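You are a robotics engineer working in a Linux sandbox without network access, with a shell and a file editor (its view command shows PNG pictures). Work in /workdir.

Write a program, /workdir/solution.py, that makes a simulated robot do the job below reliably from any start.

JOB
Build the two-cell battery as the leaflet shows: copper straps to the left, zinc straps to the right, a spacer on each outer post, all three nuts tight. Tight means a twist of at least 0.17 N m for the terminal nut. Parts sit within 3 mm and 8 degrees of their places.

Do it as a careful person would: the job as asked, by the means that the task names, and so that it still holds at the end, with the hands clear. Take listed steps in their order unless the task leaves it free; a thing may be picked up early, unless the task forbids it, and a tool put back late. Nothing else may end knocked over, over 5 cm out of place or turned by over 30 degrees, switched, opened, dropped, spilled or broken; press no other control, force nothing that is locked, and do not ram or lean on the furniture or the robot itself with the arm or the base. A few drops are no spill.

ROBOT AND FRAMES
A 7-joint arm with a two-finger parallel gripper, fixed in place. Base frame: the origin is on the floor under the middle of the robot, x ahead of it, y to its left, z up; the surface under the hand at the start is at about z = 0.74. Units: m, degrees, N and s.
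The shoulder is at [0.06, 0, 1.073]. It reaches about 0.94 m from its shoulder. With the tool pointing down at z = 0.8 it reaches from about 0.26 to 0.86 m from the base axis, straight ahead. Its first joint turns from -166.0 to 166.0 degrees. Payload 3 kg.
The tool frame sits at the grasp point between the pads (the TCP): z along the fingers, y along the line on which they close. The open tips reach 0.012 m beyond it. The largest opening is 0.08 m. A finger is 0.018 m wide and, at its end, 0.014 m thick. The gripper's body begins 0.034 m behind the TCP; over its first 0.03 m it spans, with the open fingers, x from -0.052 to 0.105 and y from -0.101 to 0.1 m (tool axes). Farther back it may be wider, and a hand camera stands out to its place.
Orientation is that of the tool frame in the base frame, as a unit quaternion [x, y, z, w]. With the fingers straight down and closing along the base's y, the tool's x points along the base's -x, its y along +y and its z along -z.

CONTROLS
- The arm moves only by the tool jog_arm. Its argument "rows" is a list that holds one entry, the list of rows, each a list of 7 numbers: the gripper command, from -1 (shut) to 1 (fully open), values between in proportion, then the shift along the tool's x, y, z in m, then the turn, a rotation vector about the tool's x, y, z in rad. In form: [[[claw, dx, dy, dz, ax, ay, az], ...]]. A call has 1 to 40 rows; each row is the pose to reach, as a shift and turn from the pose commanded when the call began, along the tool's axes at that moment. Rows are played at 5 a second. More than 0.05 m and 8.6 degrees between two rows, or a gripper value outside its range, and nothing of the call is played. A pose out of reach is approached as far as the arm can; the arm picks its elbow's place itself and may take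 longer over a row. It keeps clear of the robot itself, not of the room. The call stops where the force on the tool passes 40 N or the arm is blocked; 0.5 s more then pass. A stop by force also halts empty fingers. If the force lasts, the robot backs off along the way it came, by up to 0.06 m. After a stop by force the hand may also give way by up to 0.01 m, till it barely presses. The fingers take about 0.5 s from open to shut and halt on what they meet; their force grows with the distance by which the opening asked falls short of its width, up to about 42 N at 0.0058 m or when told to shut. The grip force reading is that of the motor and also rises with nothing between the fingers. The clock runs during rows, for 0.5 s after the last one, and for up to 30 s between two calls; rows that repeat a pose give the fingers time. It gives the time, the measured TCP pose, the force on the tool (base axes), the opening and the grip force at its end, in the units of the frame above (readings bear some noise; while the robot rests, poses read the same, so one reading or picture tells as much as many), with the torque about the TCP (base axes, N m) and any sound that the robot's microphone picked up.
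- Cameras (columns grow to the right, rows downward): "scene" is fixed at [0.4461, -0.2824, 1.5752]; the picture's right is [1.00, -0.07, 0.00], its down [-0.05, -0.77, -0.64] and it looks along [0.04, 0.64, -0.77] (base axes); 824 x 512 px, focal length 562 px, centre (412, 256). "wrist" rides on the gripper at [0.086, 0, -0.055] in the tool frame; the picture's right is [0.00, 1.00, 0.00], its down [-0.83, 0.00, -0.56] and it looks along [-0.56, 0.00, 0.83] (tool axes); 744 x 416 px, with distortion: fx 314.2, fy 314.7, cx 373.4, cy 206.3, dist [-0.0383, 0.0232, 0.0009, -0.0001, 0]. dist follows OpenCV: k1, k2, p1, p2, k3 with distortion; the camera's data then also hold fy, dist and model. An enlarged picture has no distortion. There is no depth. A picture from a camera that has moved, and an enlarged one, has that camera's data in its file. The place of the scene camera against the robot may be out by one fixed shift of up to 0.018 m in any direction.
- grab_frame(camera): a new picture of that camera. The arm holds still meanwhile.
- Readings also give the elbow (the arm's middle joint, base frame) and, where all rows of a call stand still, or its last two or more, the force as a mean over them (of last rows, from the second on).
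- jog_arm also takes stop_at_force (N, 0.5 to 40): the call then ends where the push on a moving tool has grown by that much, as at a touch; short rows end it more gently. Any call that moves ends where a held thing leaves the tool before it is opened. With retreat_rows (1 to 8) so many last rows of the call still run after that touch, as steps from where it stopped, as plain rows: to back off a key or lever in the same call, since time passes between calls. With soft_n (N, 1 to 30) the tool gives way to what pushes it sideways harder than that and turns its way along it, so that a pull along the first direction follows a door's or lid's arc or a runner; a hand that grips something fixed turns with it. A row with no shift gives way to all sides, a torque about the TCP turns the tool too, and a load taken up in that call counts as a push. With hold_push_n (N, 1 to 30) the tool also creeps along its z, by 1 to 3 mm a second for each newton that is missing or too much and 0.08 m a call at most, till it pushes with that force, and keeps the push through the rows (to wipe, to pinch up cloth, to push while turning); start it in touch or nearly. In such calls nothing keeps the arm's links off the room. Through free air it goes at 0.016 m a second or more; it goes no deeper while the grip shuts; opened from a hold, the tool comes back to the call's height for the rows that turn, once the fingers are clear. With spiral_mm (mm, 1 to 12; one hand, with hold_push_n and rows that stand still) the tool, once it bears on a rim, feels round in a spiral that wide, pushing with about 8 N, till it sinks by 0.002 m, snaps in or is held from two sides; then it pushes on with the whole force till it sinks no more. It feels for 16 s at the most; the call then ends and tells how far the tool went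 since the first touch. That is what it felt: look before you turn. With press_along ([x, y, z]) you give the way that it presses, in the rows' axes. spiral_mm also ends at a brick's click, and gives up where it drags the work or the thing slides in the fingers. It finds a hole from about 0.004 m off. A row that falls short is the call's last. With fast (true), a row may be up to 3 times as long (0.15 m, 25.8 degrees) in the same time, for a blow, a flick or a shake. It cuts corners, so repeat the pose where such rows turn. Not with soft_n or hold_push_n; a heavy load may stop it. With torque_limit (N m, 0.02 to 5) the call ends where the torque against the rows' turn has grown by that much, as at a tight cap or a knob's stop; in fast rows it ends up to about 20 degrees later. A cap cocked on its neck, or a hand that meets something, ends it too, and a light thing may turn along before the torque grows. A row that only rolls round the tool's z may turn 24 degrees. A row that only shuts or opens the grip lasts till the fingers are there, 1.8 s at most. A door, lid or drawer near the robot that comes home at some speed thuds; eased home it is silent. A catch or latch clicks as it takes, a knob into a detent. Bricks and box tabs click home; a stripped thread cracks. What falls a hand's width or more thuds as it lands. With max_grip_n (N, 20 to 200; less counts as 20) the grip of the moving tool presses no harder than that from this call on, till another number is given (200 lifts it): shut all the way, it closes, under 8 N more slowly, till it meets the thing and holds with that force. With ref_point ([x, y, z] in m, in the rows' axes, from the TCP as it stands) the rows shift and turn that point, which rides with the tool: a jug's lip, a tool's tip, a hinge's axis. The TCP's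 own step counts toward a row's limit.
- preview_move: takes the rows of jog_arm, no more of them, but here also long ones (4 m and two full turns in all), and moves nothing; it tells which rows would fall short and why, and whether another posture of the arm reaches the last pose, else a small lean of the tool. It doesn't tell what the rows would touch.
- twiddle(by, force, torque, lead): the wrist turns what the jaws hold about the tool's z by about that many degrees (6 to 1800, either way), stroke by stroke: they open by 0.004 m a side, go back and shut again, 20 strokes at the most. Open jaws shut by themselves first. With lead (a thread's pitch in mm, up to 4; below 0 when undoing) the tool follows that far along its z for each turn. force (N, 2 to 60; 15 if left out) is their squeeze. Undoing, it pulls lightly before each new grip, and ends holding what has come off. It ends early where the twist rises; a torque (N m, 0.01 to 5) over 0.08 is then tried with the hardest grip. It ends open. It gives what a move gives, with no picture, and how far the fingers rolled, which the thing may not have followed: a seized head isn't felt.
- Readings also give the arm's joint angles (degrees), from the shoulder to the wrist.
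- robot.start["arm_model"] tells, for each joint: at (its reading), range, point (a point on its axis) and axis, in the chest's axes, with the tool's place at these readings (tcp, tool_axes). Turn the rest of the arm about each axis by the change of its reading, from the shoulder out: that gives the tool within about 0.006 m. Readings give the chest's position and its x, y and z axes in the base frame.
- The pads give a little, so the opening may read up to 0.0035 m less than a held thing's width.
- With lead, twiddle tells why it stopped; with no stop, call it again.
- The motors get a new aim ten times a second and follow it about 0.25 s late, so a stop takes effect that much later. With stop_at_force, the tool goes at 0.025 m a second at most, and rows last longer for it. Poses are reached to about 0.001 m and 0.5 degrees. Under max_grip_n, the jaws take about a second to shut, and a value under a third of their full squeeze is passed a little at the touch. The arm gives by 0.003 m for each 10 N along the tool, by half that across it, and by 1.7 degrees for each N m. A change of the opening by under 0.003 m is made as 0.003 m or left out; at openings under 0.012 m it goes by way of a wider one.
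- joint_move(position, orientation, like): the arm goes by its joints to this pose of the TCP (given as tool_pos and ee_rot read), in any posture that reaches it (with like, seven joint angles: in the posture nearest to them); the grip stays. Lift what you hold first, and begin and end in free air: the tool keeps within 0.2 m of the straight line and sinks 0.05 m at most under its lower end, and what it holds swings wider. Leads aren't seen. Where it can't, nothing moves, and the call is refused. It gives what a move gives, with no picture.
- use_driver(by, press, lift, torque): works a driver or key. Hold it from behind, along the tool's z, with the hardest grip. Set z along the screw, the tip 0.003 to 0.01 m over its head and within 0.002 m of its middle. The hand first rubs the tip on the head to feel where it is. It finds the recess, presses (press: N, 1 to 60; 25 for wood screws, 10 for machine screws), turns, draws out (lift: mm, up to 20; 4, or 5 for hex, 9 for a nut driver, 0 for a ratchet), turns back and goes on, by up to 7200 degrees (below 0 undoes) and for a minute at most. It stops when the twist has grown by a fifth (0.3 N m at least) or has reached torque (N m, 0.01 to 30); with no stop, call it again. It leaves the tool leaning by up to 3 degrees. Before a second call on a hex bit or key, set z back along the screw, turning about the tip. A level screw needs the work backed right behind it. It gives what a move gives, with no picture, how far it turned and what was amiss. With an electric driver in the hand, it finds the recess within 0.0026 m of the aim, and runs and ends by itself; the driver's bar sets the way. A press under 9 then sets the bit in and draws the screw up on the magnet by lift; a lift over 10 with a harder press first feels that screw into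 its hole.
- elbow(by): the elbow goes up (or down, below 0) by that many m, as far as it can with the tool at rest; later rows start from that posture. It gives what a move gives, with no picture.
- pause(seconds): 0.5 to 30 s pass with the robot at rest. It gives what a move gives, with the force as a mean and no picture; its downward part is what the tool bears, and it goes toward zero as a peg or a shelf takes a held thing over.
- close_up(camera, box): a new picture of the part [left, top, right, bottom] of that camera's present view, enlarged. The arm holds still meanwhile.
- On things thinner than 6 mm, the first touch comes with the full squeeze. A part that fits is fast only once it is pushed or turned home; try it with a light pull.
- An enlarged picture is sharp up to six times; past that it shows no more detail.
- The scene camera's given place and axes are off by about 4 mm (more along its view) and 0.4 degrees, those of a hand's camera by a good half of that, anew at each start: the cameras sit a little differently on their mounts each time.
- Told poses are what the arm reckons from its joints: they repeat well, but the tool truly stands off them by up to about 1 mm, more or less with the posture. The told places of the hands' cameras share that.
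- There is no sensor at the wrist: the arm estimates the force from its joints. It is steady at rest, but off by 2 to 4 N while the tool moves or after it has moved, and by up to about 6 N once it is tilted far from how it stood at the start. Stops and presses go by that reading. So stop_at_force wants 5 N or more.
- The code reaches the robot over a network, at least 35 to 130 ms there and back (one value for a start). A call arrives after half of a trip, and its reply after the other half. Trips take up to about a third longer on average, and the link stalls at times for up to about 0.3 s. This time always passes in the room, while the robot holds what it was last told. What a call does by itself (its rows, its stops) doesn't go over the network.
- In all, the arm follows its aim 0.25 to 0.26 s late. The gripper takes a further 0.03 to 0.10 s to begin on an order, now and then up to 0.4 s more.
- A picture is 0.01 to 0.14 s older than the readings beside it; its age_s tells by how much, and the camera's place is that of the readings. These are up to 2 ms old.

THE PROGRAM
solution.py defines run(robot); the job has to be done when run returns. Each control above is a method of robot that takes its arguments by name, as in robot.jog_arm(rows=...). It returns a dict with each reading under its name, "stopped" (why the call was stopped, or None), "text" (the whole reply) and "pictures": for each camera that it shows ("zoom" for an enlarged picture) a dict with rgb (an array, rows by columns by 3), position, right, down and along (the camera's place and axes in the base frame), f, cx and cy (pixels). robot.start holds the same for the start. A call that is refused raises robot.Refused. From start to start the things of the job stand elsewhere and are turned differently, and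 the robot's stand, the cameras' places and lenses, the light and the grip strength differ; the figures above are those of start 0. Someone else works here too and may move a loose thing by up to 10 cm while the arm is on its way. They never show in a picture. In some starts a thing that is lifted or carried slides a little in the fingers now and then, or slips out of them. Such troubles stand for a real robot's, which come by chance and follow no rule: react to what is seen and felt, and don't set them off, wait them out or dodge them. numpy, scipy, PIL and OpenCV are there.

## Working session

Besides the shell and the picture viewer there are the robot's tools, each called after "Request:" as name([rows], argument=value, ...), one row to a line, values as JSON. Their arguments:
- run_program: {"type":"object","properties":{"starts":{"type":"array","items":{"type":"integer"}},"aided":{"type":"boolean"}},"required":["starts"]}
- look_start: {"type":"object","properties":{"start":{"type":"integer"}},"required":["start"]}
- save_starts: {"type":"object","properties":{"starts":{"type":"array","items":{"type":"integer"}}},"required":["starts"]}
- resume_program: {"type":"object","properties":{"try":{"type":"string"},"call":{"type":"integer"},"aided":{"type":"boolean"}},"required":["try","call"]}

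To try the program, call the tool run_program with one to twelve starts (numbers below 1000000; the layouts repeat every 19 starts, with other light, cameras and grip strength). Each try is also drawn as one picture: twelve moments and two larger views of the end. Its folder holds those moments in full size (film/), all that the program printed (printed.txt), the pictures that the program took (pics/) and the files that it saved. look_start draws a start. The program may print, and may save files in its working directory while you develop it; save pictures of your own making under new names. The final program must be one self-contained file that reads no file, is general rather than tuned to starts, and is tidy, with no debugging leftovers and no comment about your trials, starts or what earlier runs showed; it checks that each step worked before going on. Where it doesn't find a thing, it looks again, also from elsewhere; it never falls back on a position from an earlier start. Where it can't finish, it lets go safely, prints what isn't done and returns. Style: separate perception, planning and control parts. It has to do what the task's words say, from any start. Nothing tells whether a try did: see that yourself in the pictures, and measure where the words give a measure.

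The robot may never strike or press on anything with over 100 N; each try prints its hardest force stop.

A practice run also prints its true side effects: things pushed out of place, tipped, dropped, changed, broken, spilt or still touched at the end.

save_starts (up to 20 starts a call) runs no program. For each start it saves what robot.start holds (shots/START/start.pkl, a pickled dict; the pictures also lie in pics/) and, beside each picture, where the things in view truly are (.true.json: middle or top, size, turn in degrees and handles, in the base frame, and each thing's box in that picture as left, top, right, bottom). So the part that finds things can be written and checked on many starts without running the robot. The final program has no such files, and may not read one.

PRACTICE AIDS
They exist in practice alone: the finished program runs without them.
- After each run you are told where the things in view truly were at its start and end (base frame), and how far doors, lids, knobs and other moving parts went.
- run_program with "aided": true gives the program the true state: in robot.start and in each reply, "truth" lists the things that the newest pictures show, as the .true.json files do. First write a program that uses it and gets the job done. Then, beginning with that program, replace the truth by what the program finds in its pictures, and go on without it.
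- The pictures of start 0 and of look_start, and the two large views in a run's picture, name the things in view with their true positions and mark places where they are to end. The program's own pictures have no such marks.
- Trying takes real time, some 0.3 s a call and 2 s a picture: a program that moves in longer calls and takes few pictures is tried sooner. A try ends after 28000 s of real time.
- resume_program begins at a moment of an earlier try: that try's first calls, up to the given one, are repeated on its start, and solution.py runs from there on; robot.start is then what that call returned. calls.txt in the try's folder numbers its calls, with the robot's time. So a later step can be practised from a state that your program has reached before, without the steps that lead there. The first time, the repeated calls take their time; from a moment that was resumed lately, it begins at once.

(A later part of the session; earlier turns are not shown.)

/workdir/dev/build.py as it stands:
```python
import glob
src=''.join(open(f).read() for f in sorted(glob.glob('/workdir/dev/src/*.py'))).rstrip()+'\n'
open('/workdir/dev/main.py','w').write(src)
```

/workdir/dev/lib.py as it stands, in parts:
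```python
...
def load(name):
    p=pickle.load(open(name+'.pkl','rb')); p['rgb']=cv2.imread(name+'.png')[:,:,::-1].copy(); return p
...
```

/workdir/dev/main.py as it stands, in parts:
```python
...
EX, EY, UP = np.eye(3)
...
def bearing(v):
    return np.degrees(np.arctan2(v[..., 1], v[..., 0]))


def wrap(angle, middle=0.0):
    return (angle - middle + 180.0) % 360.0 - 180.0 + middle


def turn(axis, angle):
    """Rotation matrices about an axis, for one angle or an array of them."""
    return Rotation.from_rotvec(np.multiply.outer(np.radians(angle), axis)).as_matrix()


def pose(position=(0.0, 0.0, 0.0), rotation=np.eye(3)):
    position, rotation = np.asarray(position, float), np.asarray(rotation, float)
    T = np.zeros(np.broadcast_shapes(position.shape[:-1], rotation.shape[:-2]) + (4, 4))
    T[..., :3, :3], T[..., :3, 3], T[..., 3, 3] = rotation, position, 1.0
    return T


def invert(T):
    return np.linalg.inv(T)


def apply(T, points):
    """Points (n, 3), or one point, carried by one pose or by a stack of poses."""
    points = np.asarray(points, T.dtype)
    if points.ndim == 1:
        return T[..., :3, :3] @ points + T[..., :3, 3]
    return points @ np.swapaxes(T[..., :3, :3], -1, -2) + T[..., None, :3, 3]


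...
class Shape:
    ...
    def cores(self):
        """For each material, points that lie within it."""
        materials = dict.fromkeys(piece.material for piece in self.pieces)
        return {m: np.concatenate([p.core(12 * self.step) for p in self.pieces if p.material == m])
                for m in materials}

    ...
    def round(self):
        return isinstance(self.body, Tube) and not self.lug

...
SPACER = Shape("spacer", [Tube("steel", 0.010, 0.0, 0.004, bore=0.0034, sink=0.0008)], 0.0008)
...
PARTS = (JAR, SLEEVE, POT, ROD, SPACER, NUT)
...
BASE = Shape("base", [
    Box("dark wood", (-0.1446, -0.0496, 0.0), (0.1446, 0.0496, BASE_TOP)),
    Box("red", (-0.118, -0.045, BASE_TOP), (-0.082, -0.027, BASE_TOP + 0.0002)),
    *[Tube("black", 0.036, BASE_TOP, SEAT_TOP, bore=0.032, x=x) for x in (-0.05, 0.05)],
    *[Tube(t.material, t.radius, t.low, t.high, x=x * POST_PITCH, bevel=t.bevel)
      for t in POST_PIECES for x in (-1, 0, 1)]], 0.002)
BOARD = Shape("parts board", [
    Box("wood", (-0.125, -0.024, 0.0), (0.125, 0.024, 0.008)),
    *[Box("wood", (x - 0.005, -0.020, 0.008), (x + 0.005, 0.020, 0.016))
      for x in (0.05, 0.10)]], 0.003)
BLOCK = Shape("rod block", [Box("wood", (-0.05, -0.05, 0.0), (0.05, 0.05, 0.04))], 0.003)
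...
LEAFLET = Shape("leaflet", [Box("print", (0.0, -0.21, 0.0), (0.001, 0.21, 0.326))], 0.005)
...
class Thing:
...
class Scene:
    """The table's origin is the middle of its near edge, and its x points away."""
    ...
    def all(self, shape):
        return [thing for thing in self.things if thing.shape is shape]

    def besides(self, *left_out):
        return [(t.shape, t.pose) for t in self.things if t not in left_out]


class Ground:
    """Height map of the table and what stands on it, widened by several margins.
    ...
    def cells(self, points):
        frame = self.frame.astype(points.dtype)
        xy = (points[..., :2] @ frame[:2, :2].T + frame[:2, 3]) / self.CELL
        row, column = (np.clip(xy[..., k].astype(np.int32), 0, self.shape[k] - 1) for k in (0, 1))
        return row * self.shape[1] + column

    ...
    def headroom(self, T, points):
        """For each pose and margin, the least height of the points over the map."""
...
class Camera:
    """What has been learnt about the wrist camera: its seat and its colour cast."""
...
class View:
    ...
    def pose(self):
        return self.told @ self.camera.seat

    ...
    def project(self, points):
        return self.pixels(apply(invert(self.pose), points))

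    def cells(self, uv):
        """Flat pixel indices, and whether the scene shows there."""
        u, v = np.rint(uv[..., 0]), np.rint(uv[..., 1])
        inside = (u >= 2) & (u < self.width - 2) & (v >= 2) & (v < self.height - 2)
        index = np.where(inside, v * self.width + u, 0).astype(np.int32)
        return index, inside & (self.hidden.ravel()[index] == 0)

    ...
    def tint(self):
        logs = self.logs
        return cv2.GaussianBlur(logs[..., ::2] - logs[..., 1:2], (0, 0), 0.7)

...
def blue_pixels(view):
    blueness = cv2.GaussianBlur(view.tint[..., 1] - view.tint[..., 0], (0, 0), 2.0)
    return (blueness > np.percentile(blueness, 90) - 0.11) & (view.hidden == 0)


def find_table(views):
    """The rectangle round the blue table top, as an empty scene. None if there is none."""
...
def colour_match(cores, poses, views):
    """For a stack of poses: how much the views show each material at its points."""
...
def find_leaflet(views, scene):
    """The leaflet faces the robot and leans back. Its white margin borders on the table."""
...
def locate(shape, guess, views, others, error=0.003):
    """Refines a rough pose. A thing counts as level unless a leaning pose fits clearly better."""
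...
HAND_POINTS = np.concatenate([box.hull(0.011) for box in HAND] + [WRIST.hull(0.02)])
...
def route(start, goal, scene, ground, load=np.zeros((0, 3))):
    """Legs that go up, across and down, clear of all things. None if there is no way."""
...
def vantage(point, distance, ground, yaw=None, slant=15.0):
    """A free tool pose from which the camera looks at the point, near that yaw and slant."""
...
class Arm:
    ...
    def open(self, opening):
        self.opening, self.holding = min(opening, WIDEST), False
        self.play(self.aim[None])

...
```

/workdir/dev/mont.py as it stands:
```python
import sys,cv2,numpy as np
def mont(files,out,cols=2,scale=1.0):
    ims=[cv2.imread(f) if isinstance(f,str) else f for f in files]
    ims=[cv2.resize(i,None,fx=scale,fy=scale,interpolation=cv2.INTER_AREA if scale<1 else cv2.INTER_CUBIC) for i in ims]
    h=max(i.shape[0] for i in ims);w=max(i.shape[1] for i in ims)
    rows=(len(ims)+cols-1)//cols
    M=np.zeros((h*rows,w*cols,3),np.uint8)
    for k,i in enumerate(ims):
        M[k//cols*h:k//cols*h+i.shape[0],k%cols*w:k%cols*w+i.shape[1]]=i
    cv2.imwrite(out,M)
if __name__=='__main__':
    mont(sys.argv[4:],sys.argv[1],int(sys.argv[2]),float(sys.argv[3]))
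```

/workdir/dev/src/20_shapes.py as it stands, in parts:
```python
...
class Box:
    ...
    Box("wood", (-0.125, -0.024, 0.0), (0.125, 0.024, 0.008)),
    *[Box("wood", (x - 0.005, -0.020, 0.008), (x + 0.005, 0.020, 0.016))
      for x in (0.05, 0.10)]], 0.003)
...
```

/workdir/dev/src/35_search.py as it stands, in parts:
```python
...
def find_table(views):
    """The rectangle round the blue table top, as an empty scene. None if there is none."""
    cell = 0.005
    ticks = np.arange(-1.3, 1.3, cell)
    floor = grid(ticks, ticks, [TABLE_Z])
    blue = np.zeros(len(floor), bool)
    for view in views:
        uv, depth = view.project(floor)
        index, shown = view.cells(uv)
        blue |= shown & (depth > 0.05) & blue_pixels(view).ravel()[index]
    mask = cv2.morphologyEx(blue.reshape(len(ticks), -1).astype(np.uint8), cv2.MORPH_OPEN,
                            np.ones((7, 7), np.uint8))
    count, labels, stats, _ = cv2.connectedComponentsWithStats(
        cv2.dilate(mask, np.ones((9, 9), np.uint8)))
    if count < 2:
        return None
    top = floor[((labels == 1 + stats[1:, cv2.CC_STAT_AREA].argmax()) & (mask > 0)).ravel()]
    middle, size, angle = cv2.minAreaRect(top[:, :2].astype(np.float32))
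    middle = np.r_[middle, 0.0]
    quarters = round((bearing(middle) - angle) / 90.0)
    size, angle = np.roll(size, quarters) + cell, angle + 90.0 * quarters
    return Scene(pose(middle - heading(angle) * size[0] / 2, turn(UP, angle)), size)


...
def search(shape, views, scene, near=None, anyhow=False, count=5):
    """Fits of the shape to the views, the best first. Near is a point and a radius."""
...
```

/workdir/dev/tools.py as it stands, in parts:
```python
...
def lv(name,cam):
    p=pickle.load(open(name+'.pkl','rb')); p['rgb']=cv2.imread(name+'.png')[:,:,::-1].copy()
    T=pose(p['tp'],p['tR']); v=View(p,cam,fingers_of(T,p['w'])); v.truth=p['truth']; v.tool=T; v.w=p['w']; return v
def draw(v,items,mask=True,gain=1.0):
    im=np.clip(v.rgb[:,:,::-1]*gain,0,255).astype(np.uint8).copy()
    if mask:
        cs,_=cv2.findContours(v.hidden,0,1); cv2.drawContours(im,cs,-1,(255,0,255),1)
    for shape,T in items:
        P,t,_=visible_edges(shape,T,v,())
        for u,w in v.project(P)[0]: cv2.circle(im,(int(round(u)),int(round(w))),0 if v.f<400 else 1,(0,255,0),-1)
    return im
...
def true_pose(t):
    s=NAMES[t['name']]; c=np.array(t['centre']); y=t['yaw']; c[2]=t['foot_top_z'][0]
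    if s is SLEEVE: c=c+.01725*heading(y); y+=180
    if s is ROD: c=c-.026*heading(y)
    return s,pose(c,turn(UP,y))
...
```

View /tmp/m.png

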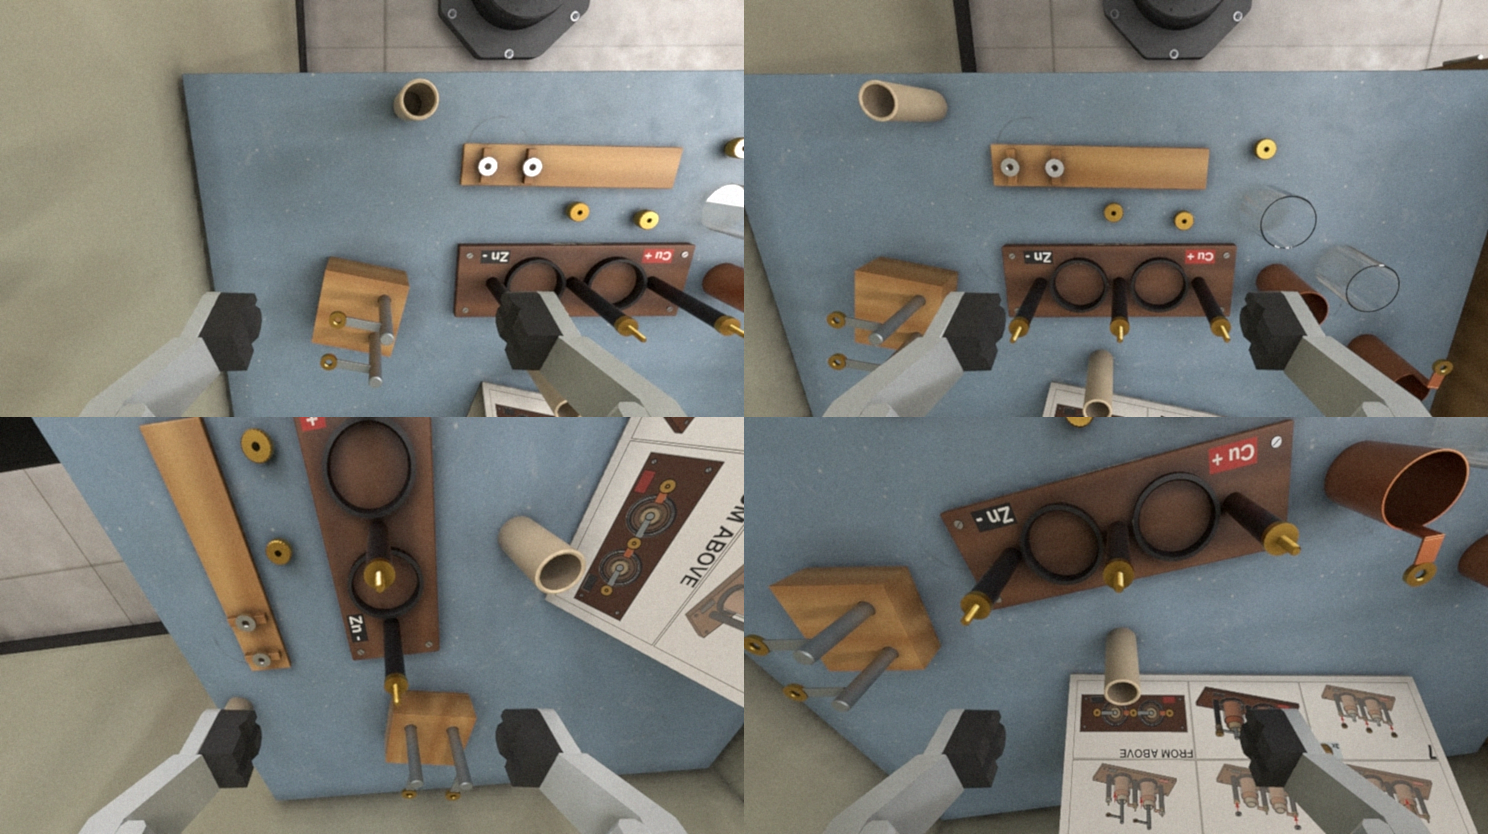

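```bash
cd /workdir; cat >> dev/tools.py <<'E'
def load_scene(d):
    sc=pickle.load(open(d+'/scene.pkl','rb')); S={s.name:s for s in (*PARTS,BASE,BOARD,BLOCK,LEAFLET)}
    scene=Scene(sc['table'],sc['size'],[Thing(S[n],T) for n,T in sc['things']])
    cam=Camera(); cam.seat=sc['seat']; cam.cast=sc['cast']
    return scene,cam
def all_truth(d,n=10):
    tr={}
    for f in sorted(glob.glob(d+'/v*.pkl'))[:n]:
        for t in pickle.load(open(f,'rb'))['truth'] or []:
            tr[(t['name'],tuple(np.round(t['centre'],2)))]=t
    return list(tr.values())
E
cat > /tmp/a3.py <<'E'
import sys; sys.path.insert(0,'/workdir/dev')
from tools import *
for s in (19,21,22,23,25,27,29):
    d=f'/workdir/runs/010_start{s}'
    scene,cam=load_scene(d); vs=[lv(d+'/v%03d'%k,cam) for k in range(1,10)]
    tr=all_truth(d)
    b=[t for t in tr if t['name']=='parts board'][0]
    print(s,'board yaw',b['yaw'],bearing(scene.all(BOARD)[0].pose[:3,0]).round(1))
    for t in tr:
        if t['name']=='spacer washer':
            sh,T=true_pose(t)
            f=locate(SPACER,T,vs,[x for x in scene.besides() if x[0] is not SPACER])
            tints=[]
            for v in vs:
                uv=v.project(apply(f.pose,SPACER.cores['steel']))[0]; i,sh_=v.cells(uv)
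                if sh_.all(): tints.append(np.r_[(v.tint.reshape(-1,2)[i].mean(0)-cam.cast).round(2),v.rgb.reshape(-1,3)[i].mean().round()])
            print('  ',apply(invert(true_pose(b)[1]),T[:3,3]),round(f.quality,2),round(f.seen,2),(f.pose[:3,3]-T[:3,3])*1000,colour_match(SPACER.cores,f.pose[None],vs).round(2),' '.join('(%.2f %.2f %d)'%tuple(x) for x in tints))
E
python /tmp/a3.py
cat > /tmp/a4.py <<'E'
import sys; sys.path.insert(0,'/workdir/dev')
from tools import *
cam=Camera(); v=lv('/workdir/runs/010_start24/v000',cam); cam.cast=np.median(v.tint[blue_pixels(v)], axis=0)
sc=find_table([v]); print(sc.table,sc.table_size); lf=find_leaflet([v],sc); print(lf.pose); sc.things.append(lf)
g=Ground(sc); side=.27*sc.table_size[1]
for x,y in [(0.15, -side), (0.15, 0.0), (0.15, side), (0.38, side), (0.38, 0.0), (0.38, -side)]:
    T=vantage(apply(sc.table,(x,y,.76)),.36,g,yaw=bearing(sc.table[:3,0])); print(T[:3,3],route(v.tool,T,sc,g) is not None)
print(g.headroom(v.tool[None],HAND_POINTS))
cv2.imwrite('/tmp/m.png',draw(v,[(LEAFLET,lf.pose)]))
E
python /tmp/a4.py
```

```text
19 board yaw -46.0 133.7
   [0.0502 0.0002 0.016 ] 0.77 3.97 [ 0.1293 -0.8334  1.4906] [0.8] (0.11 -0.06 255) (0.13 -0.10 168) (0.15 -0.19 126) (0.17 -0.19 120)
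   [ 0.1004 -0.0011  0.016 ] 0.74 3.98 [0.7286 0.0217 1.2549] [0.79] (0.11 -0.06 255) (0.14 -0.13 153) (0.16 -0.19 125) (0.17 -0.21 116)
21 board yaw -45.0 135.4
   [0.0502 0.0007 0.016 ] 0.82 3.98 [-0.7922 -0.1652  0.9042] [0.79] (0.12 -0.06 212) (0.14 -0.12 116) (0.15 -0.19 111) (0.16 -0.19 96)
   [0.0997 0.0007 0.016 ] 0.81 3.98 [-0.1584 -0.1957  0.5491] [0.79] (0.11 -0.06 221) (0.14 -0.14 117) (0.17 -0.20 110) (0.16 -0.20 105)
22 board yaw -45.0 135.0
   [0.0495 0.     0.016 ] 0.81 3.98 [0.0949 0.1255 1.5911] [0.84] (0.10 -0.06 241) (0.14 -0.17 123) (0.16 -0.19 122) (0.15 -0.18 118) (0.12 -0.06 152)
   [0.1004 0.     0.016 ] 0.83 3.98 [-0.3466  0.5121  1.2645] [0.87] (0.10 -0.08 249) (0.13 -0.12 169) (0.17 -0.19 112) (0.16 -0.19 119)
23 board yaw -44.0 135.5
   [ 0.0502 -0.0002  0.016 ] 0.79 3.98 [-0.1889  0.4122  0.8796] [0.87] (0.10 -0.06 232) (0.13 -0.13 123) (0.15 -0.19 102) (0.15 -0.20 102)
   [ 0.0997 -0.001   0.016 ] 0.76 3.98 [0.605  0.2583 0.6706] [0.85] (0.10 -0.06 230) (0.14 -0.16 110) (0.15 -0.19 107) (0.15 -0.19 105)
25 board yaw -52.0 -51.5
   [ 0.0506 -0.0002  0.016 ] 0.82 3.98 [1.4877 0.941  1.323 ] [0.85] (0.13 -0.08 201) (0.14 -0.15 132) (0.16 -0.20 97) (0.15 -0.18 94)
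   [0.1004 0.0002 0.016 ] 0.79 3.98 [1.5529 0.7984 1.2748] [0.8] (0.13 -0.08 200) (0.14 -0.16 119) (0.17 -0.22 96) (0.16 -0.18 112)
27 board yaw -51.0 128.8
   [0.0504 0.0003 0.016 ] 0.85 3.97 [ 0.6538 -0.0195  0.9042] [0.88] (0.13 -0.08 167) (0.14 -0.15 117) (0.15 -0.19 90) (0.15 -0.18 102)
   [ 0.1003 -0.0001  0.016 ] 0.81 3.97 [0.9801 0.006  0.9098] [0.86] (0.13 -0.08 172) (0.15 -0.16 106) (0.15 -0.19 94) (0.16 -0.19 97)
29 board yaw -48.0 -48.0
   [ 0.0503 -0.0009  0.016 ] 0.76 3.97 [1.5032 1.2178 1.1412] [0.87] (0.13 -0.09 215) (0.13 -0.13 153) (0.16 -0.19 114) (0.15 -0.18 116)
   [ 0.0999 -0.0011  0.016 ] 0.75 3.98 [1.9266 0.9122 1.4117] [0.9] (0.13 -0.10 232) (0.14 -0.16 139) (0.16 -0.19 107) (0.15 -0.18 112) (0.14 -0.16 138)
[[ 0.6958 -0.7182  0.      0.513 ]
 [ 0.7182  0.6958  0.      0.207 ]
 [ 0.      0.      1.      0.    ]
 [ 0.      0.      0.      1.    ]] [0.7119 0.6367]
[[ 0.5858 -0.6935  0.4194  0.7418]
 [ 0.5639  0.7204  0.4037  0.598 ]
 [-0.5821  0.      0.8131  0.74  ]
 [ 0.      0.      0.      1.    ]]
[0.7199 0.1736 1.0275] True
[0.5965 0.2932 1.0275] True
[0.473  0.4128 1.0275] True
[0.5856 0.529  1.0106] True
[0.709  0.4094 1.0106] True
[0.8103 0.2669 0.9956] True
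[[0.5434 0.5434 0.5434 0.5434 0.5434]]
```

View /tmp/m.png

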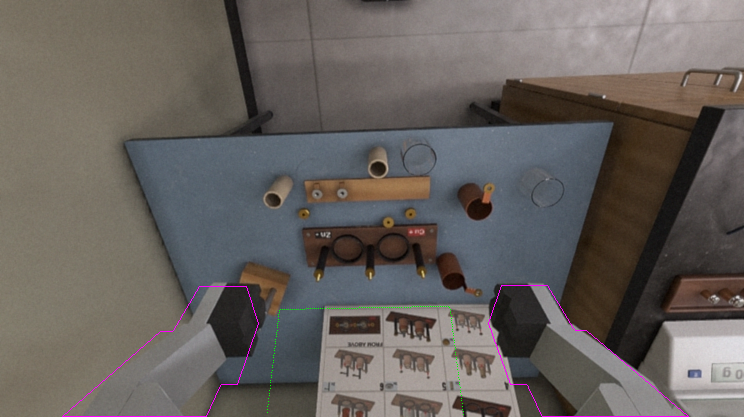

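```bash
cd /workdir; cat > /tmp/a5.py <<'E'
import sys; sys.path.insert(0,'/workdir/dev')
from tools import *
ims=[]
for s in (24,27,19,29):
    v=lv(f'/workdir/runs/010_start{s}/v000',Camera())
    b=cv2.GaussianBlur(v.tint[..., 1] - v.tint[..., 0], (0, 0), 2.0); p=np.percentile(b,90)
    print(s,p,np.percentile(b,[50,70,80,95,99]))
    im=cv2.applyColorMap(np.clip((b-p+.5)/.6*255,0,255).astype(np.uint8),cv2.COLORMAP_JET)
    cs,_=cv2.findContours(blue_pixels(v).astype(np.uint8),cv2.RETR_LIST,1); o=v.rgb[:,:,::-1].copy(); cv2.drawContours(o,cs,-1,(0,255,0),1)
    ims.append(np.hstack([o,im]))
cv2.imwrite('/tmp/m.png',np.vstack(ims))
E
python /tmp/a5.py
```

```text
24 0.18852922 [-0.0988 -0.0498  0.0632  0.1975  0.2071]
27 0.19725347 [-0.0885  0.0497  0.1825  0.204   0.2128]
19 0.17068772 [-0.1219  0.0204  0.1558  0.1773  0.186 ]
29 0.22949487 [-0.0596  0.1939  0.2182  0.2363  0.2465]
```

View /tmp/m.png

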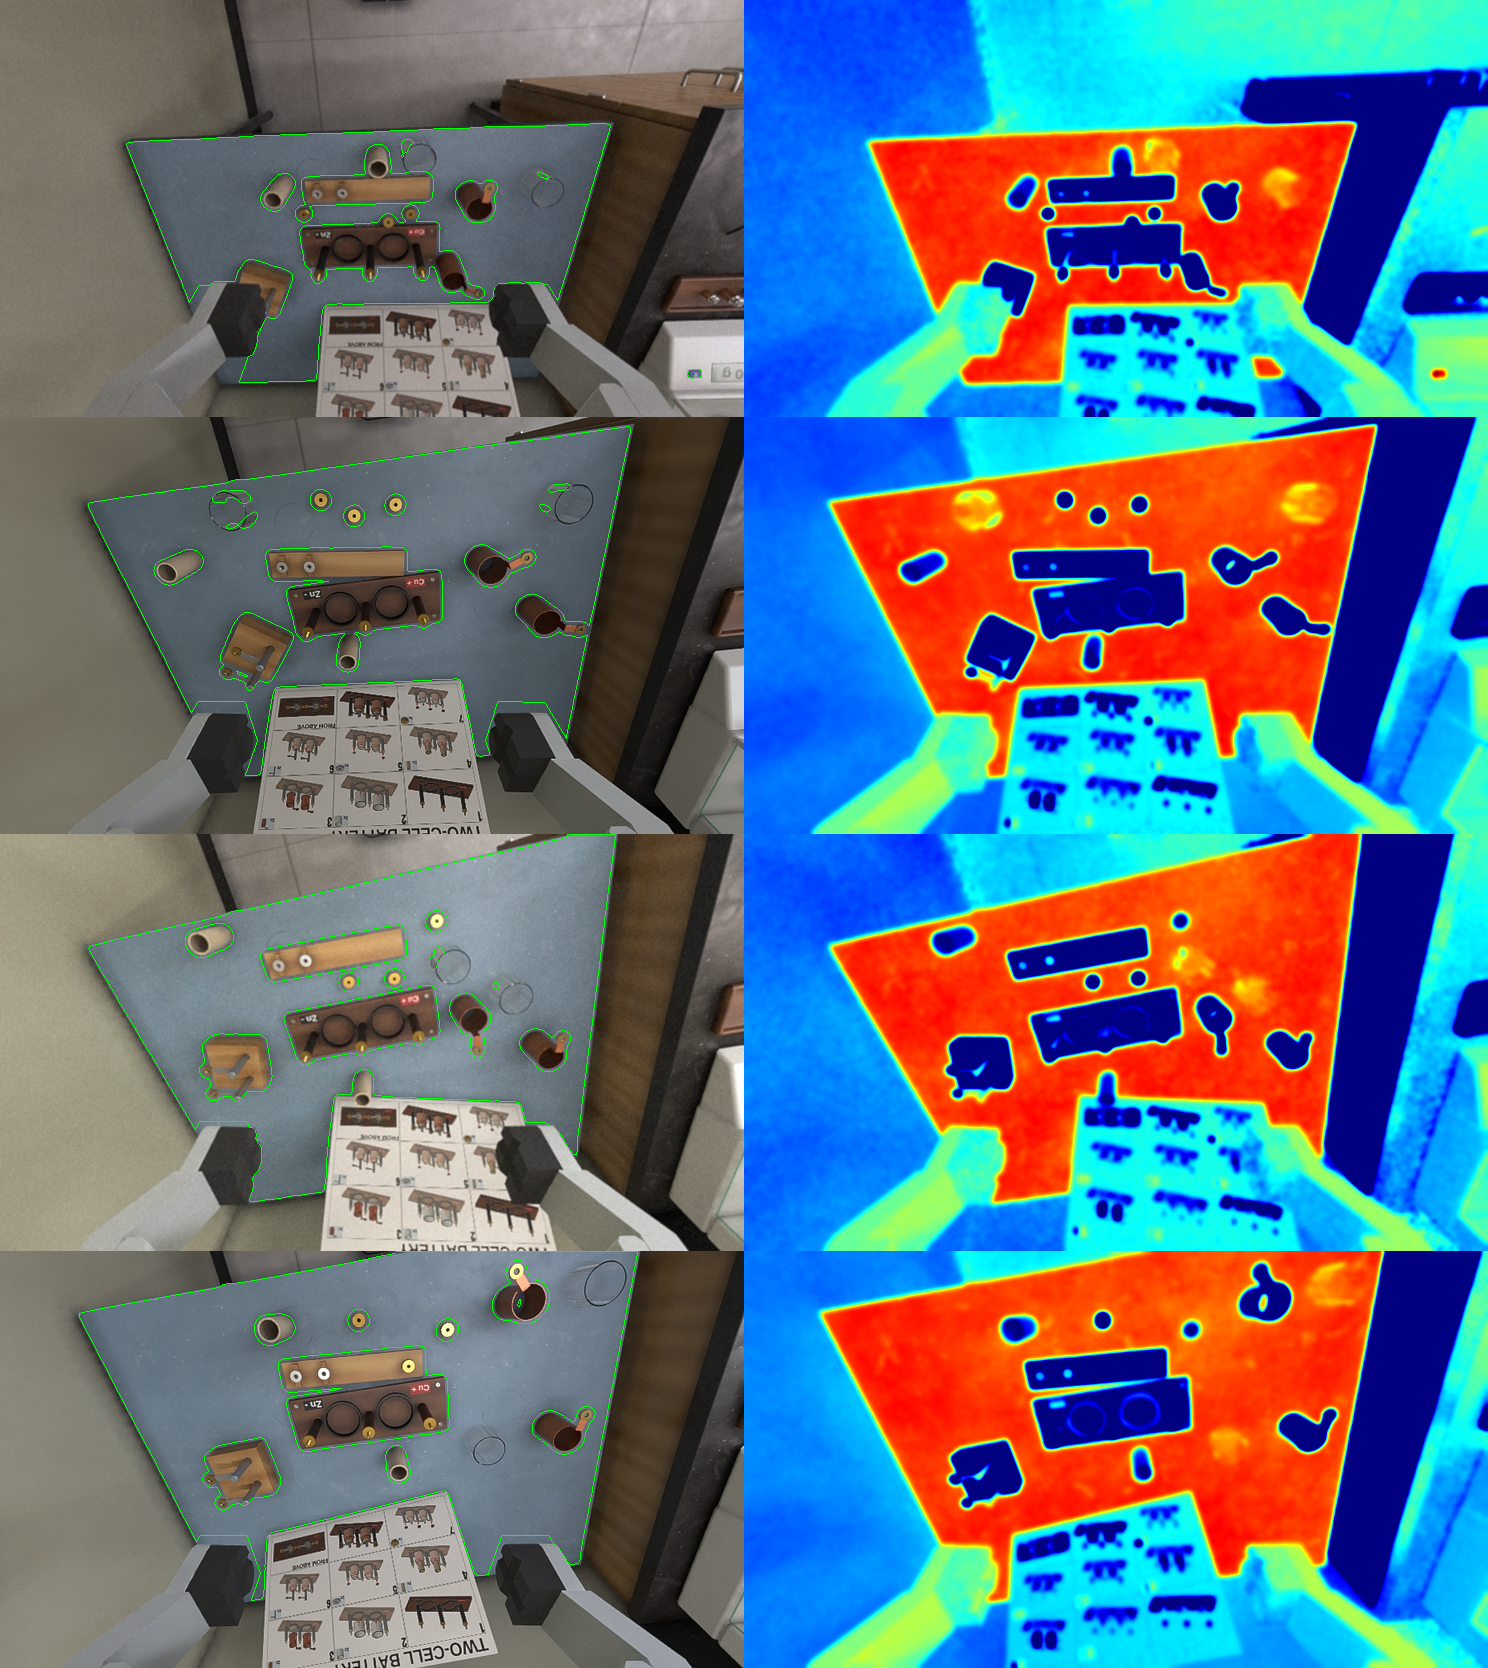

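```bash
cd /workdir; python - <<'E'
import re
p='dev/src/35_search.py'; s=open(p).read()
s=s.replace("""                            np.ones((7, 7), np.uint8))""","""                            np.ones((3, 3), np.uint8))""").replace("cv2.dilate(mask, np.ones((9, 9), np.uint8))","cv2.dilate(mask, np.ones((19, 19), np.uint8))")
open(p,'w').write(s)
p='dev/src/20_shapes.py'; s=open(p).read()
s=s.replace("""*[Box("wood", (x - 0.005""","""*[Box("pedestal", (x - 0.005""")
open(p,'w').write(s)
E
cat > /tmp/a6.py <<'E'
import sys; sys.path.insert(0,'/workdir/dev')
from tools import *
for s in (24,19,21,22,23,25,27,29):
    d=f'/workdir/runs/010_start{s}'
    cam=Camera(); v=lv(d+'/v000',cam); cam.cast=np.median(v.tint[blue_pixels(v)], axis=0)
    sc=find_table([v]); lf=find_leaflet([v],sc); t=[t for t in v.truth if t['name']=='leaflet']
    print(s,sc.table_size,apply(lf.pose,LEAFLET.middle),bearing(lf.pose[:3,1]).round(),[(x['centre'],x['yaw']) for x in t])
    if s==24: continue
    scene,cam=load_scene(d); vs=[lv(d+'/v%03d'%k,cam) for k in range(1,10)]
    tr=all_truth(d); b=true_pose([t for t in tr if t['name']=='parts board'][0])[1]
    oth=[x for x in scene.besides() if x[0] in (BASE,LEAFLET,BLOCK)]
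    print('   board',[round(locate(BOARD,b@pose(rotation=turn(UP,a)),vs,oth,.007).quality,3) for a in (0,180)])
    scene.things=[t for t in scene.things if t.shape in (BASE,LEAFLET,BLOCK)]
    print('   ',[(round(f.quality,3),round(wrap(bearing(f.pose[:3,0])-bearing(b[:3,0])))) for f in search(BOARD,vs,scene,count=4)])
E
python /tmp/a6.py
```

```text
24 [0.7121 0.9066] [0.7297 0.7373 0.8722] 133.0 []
19 [0.7192 0.9172] [0.7167 0.5754 0.8722] 121.0 []
   board [0.719, 0.653]
    [(0.719, 0), (0.654, 180)]
21 [0.7121 0.9066] [0.7437 0.5047 0.8722] 131.0 []
   board [0.722, 0.643]
    [(0.722, 0), (0.644, -180), (0.497, -179), (0.5, 0)]
22 [0.7192 0.9172] [0.6766 0.6305 0.8722] 131.0 []
   board [0.755, 0.696]
    [(0.753, 0), (0.691, 180), (0.493, -180), (0.481, 0)]
23 [0.7262 0.9172] [0.725  0.7438 0.8722] 127.0 []
   board [0.749, 0.679]
    [(0.749, 0), (0.679, 180), (0.474, 0)]
25 [0.7183 0.918 ] [0.6707 0.5233 0.8722] 138.0 []
   board [0.728, 0.663]
    [(0.728, 0), (0.663, -180), (0.498, 0), (0.475, -180)]
27 [0.7203 0.9209] [0.7618 0.5239 0.8722] 131.0 []
   board [0.771, 0.682]
    [(0.771, 0), (0.682, 180), (0.505, 0), (0.502, 180)]
29 [0.7262 0.9242] [0.7638 0.5012 0.8722] 143.0 []
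   board [0.709, 0.649]
    [(0.71, 0), (0.522, 180), (0.478, 180), (0.464, 0)]
```

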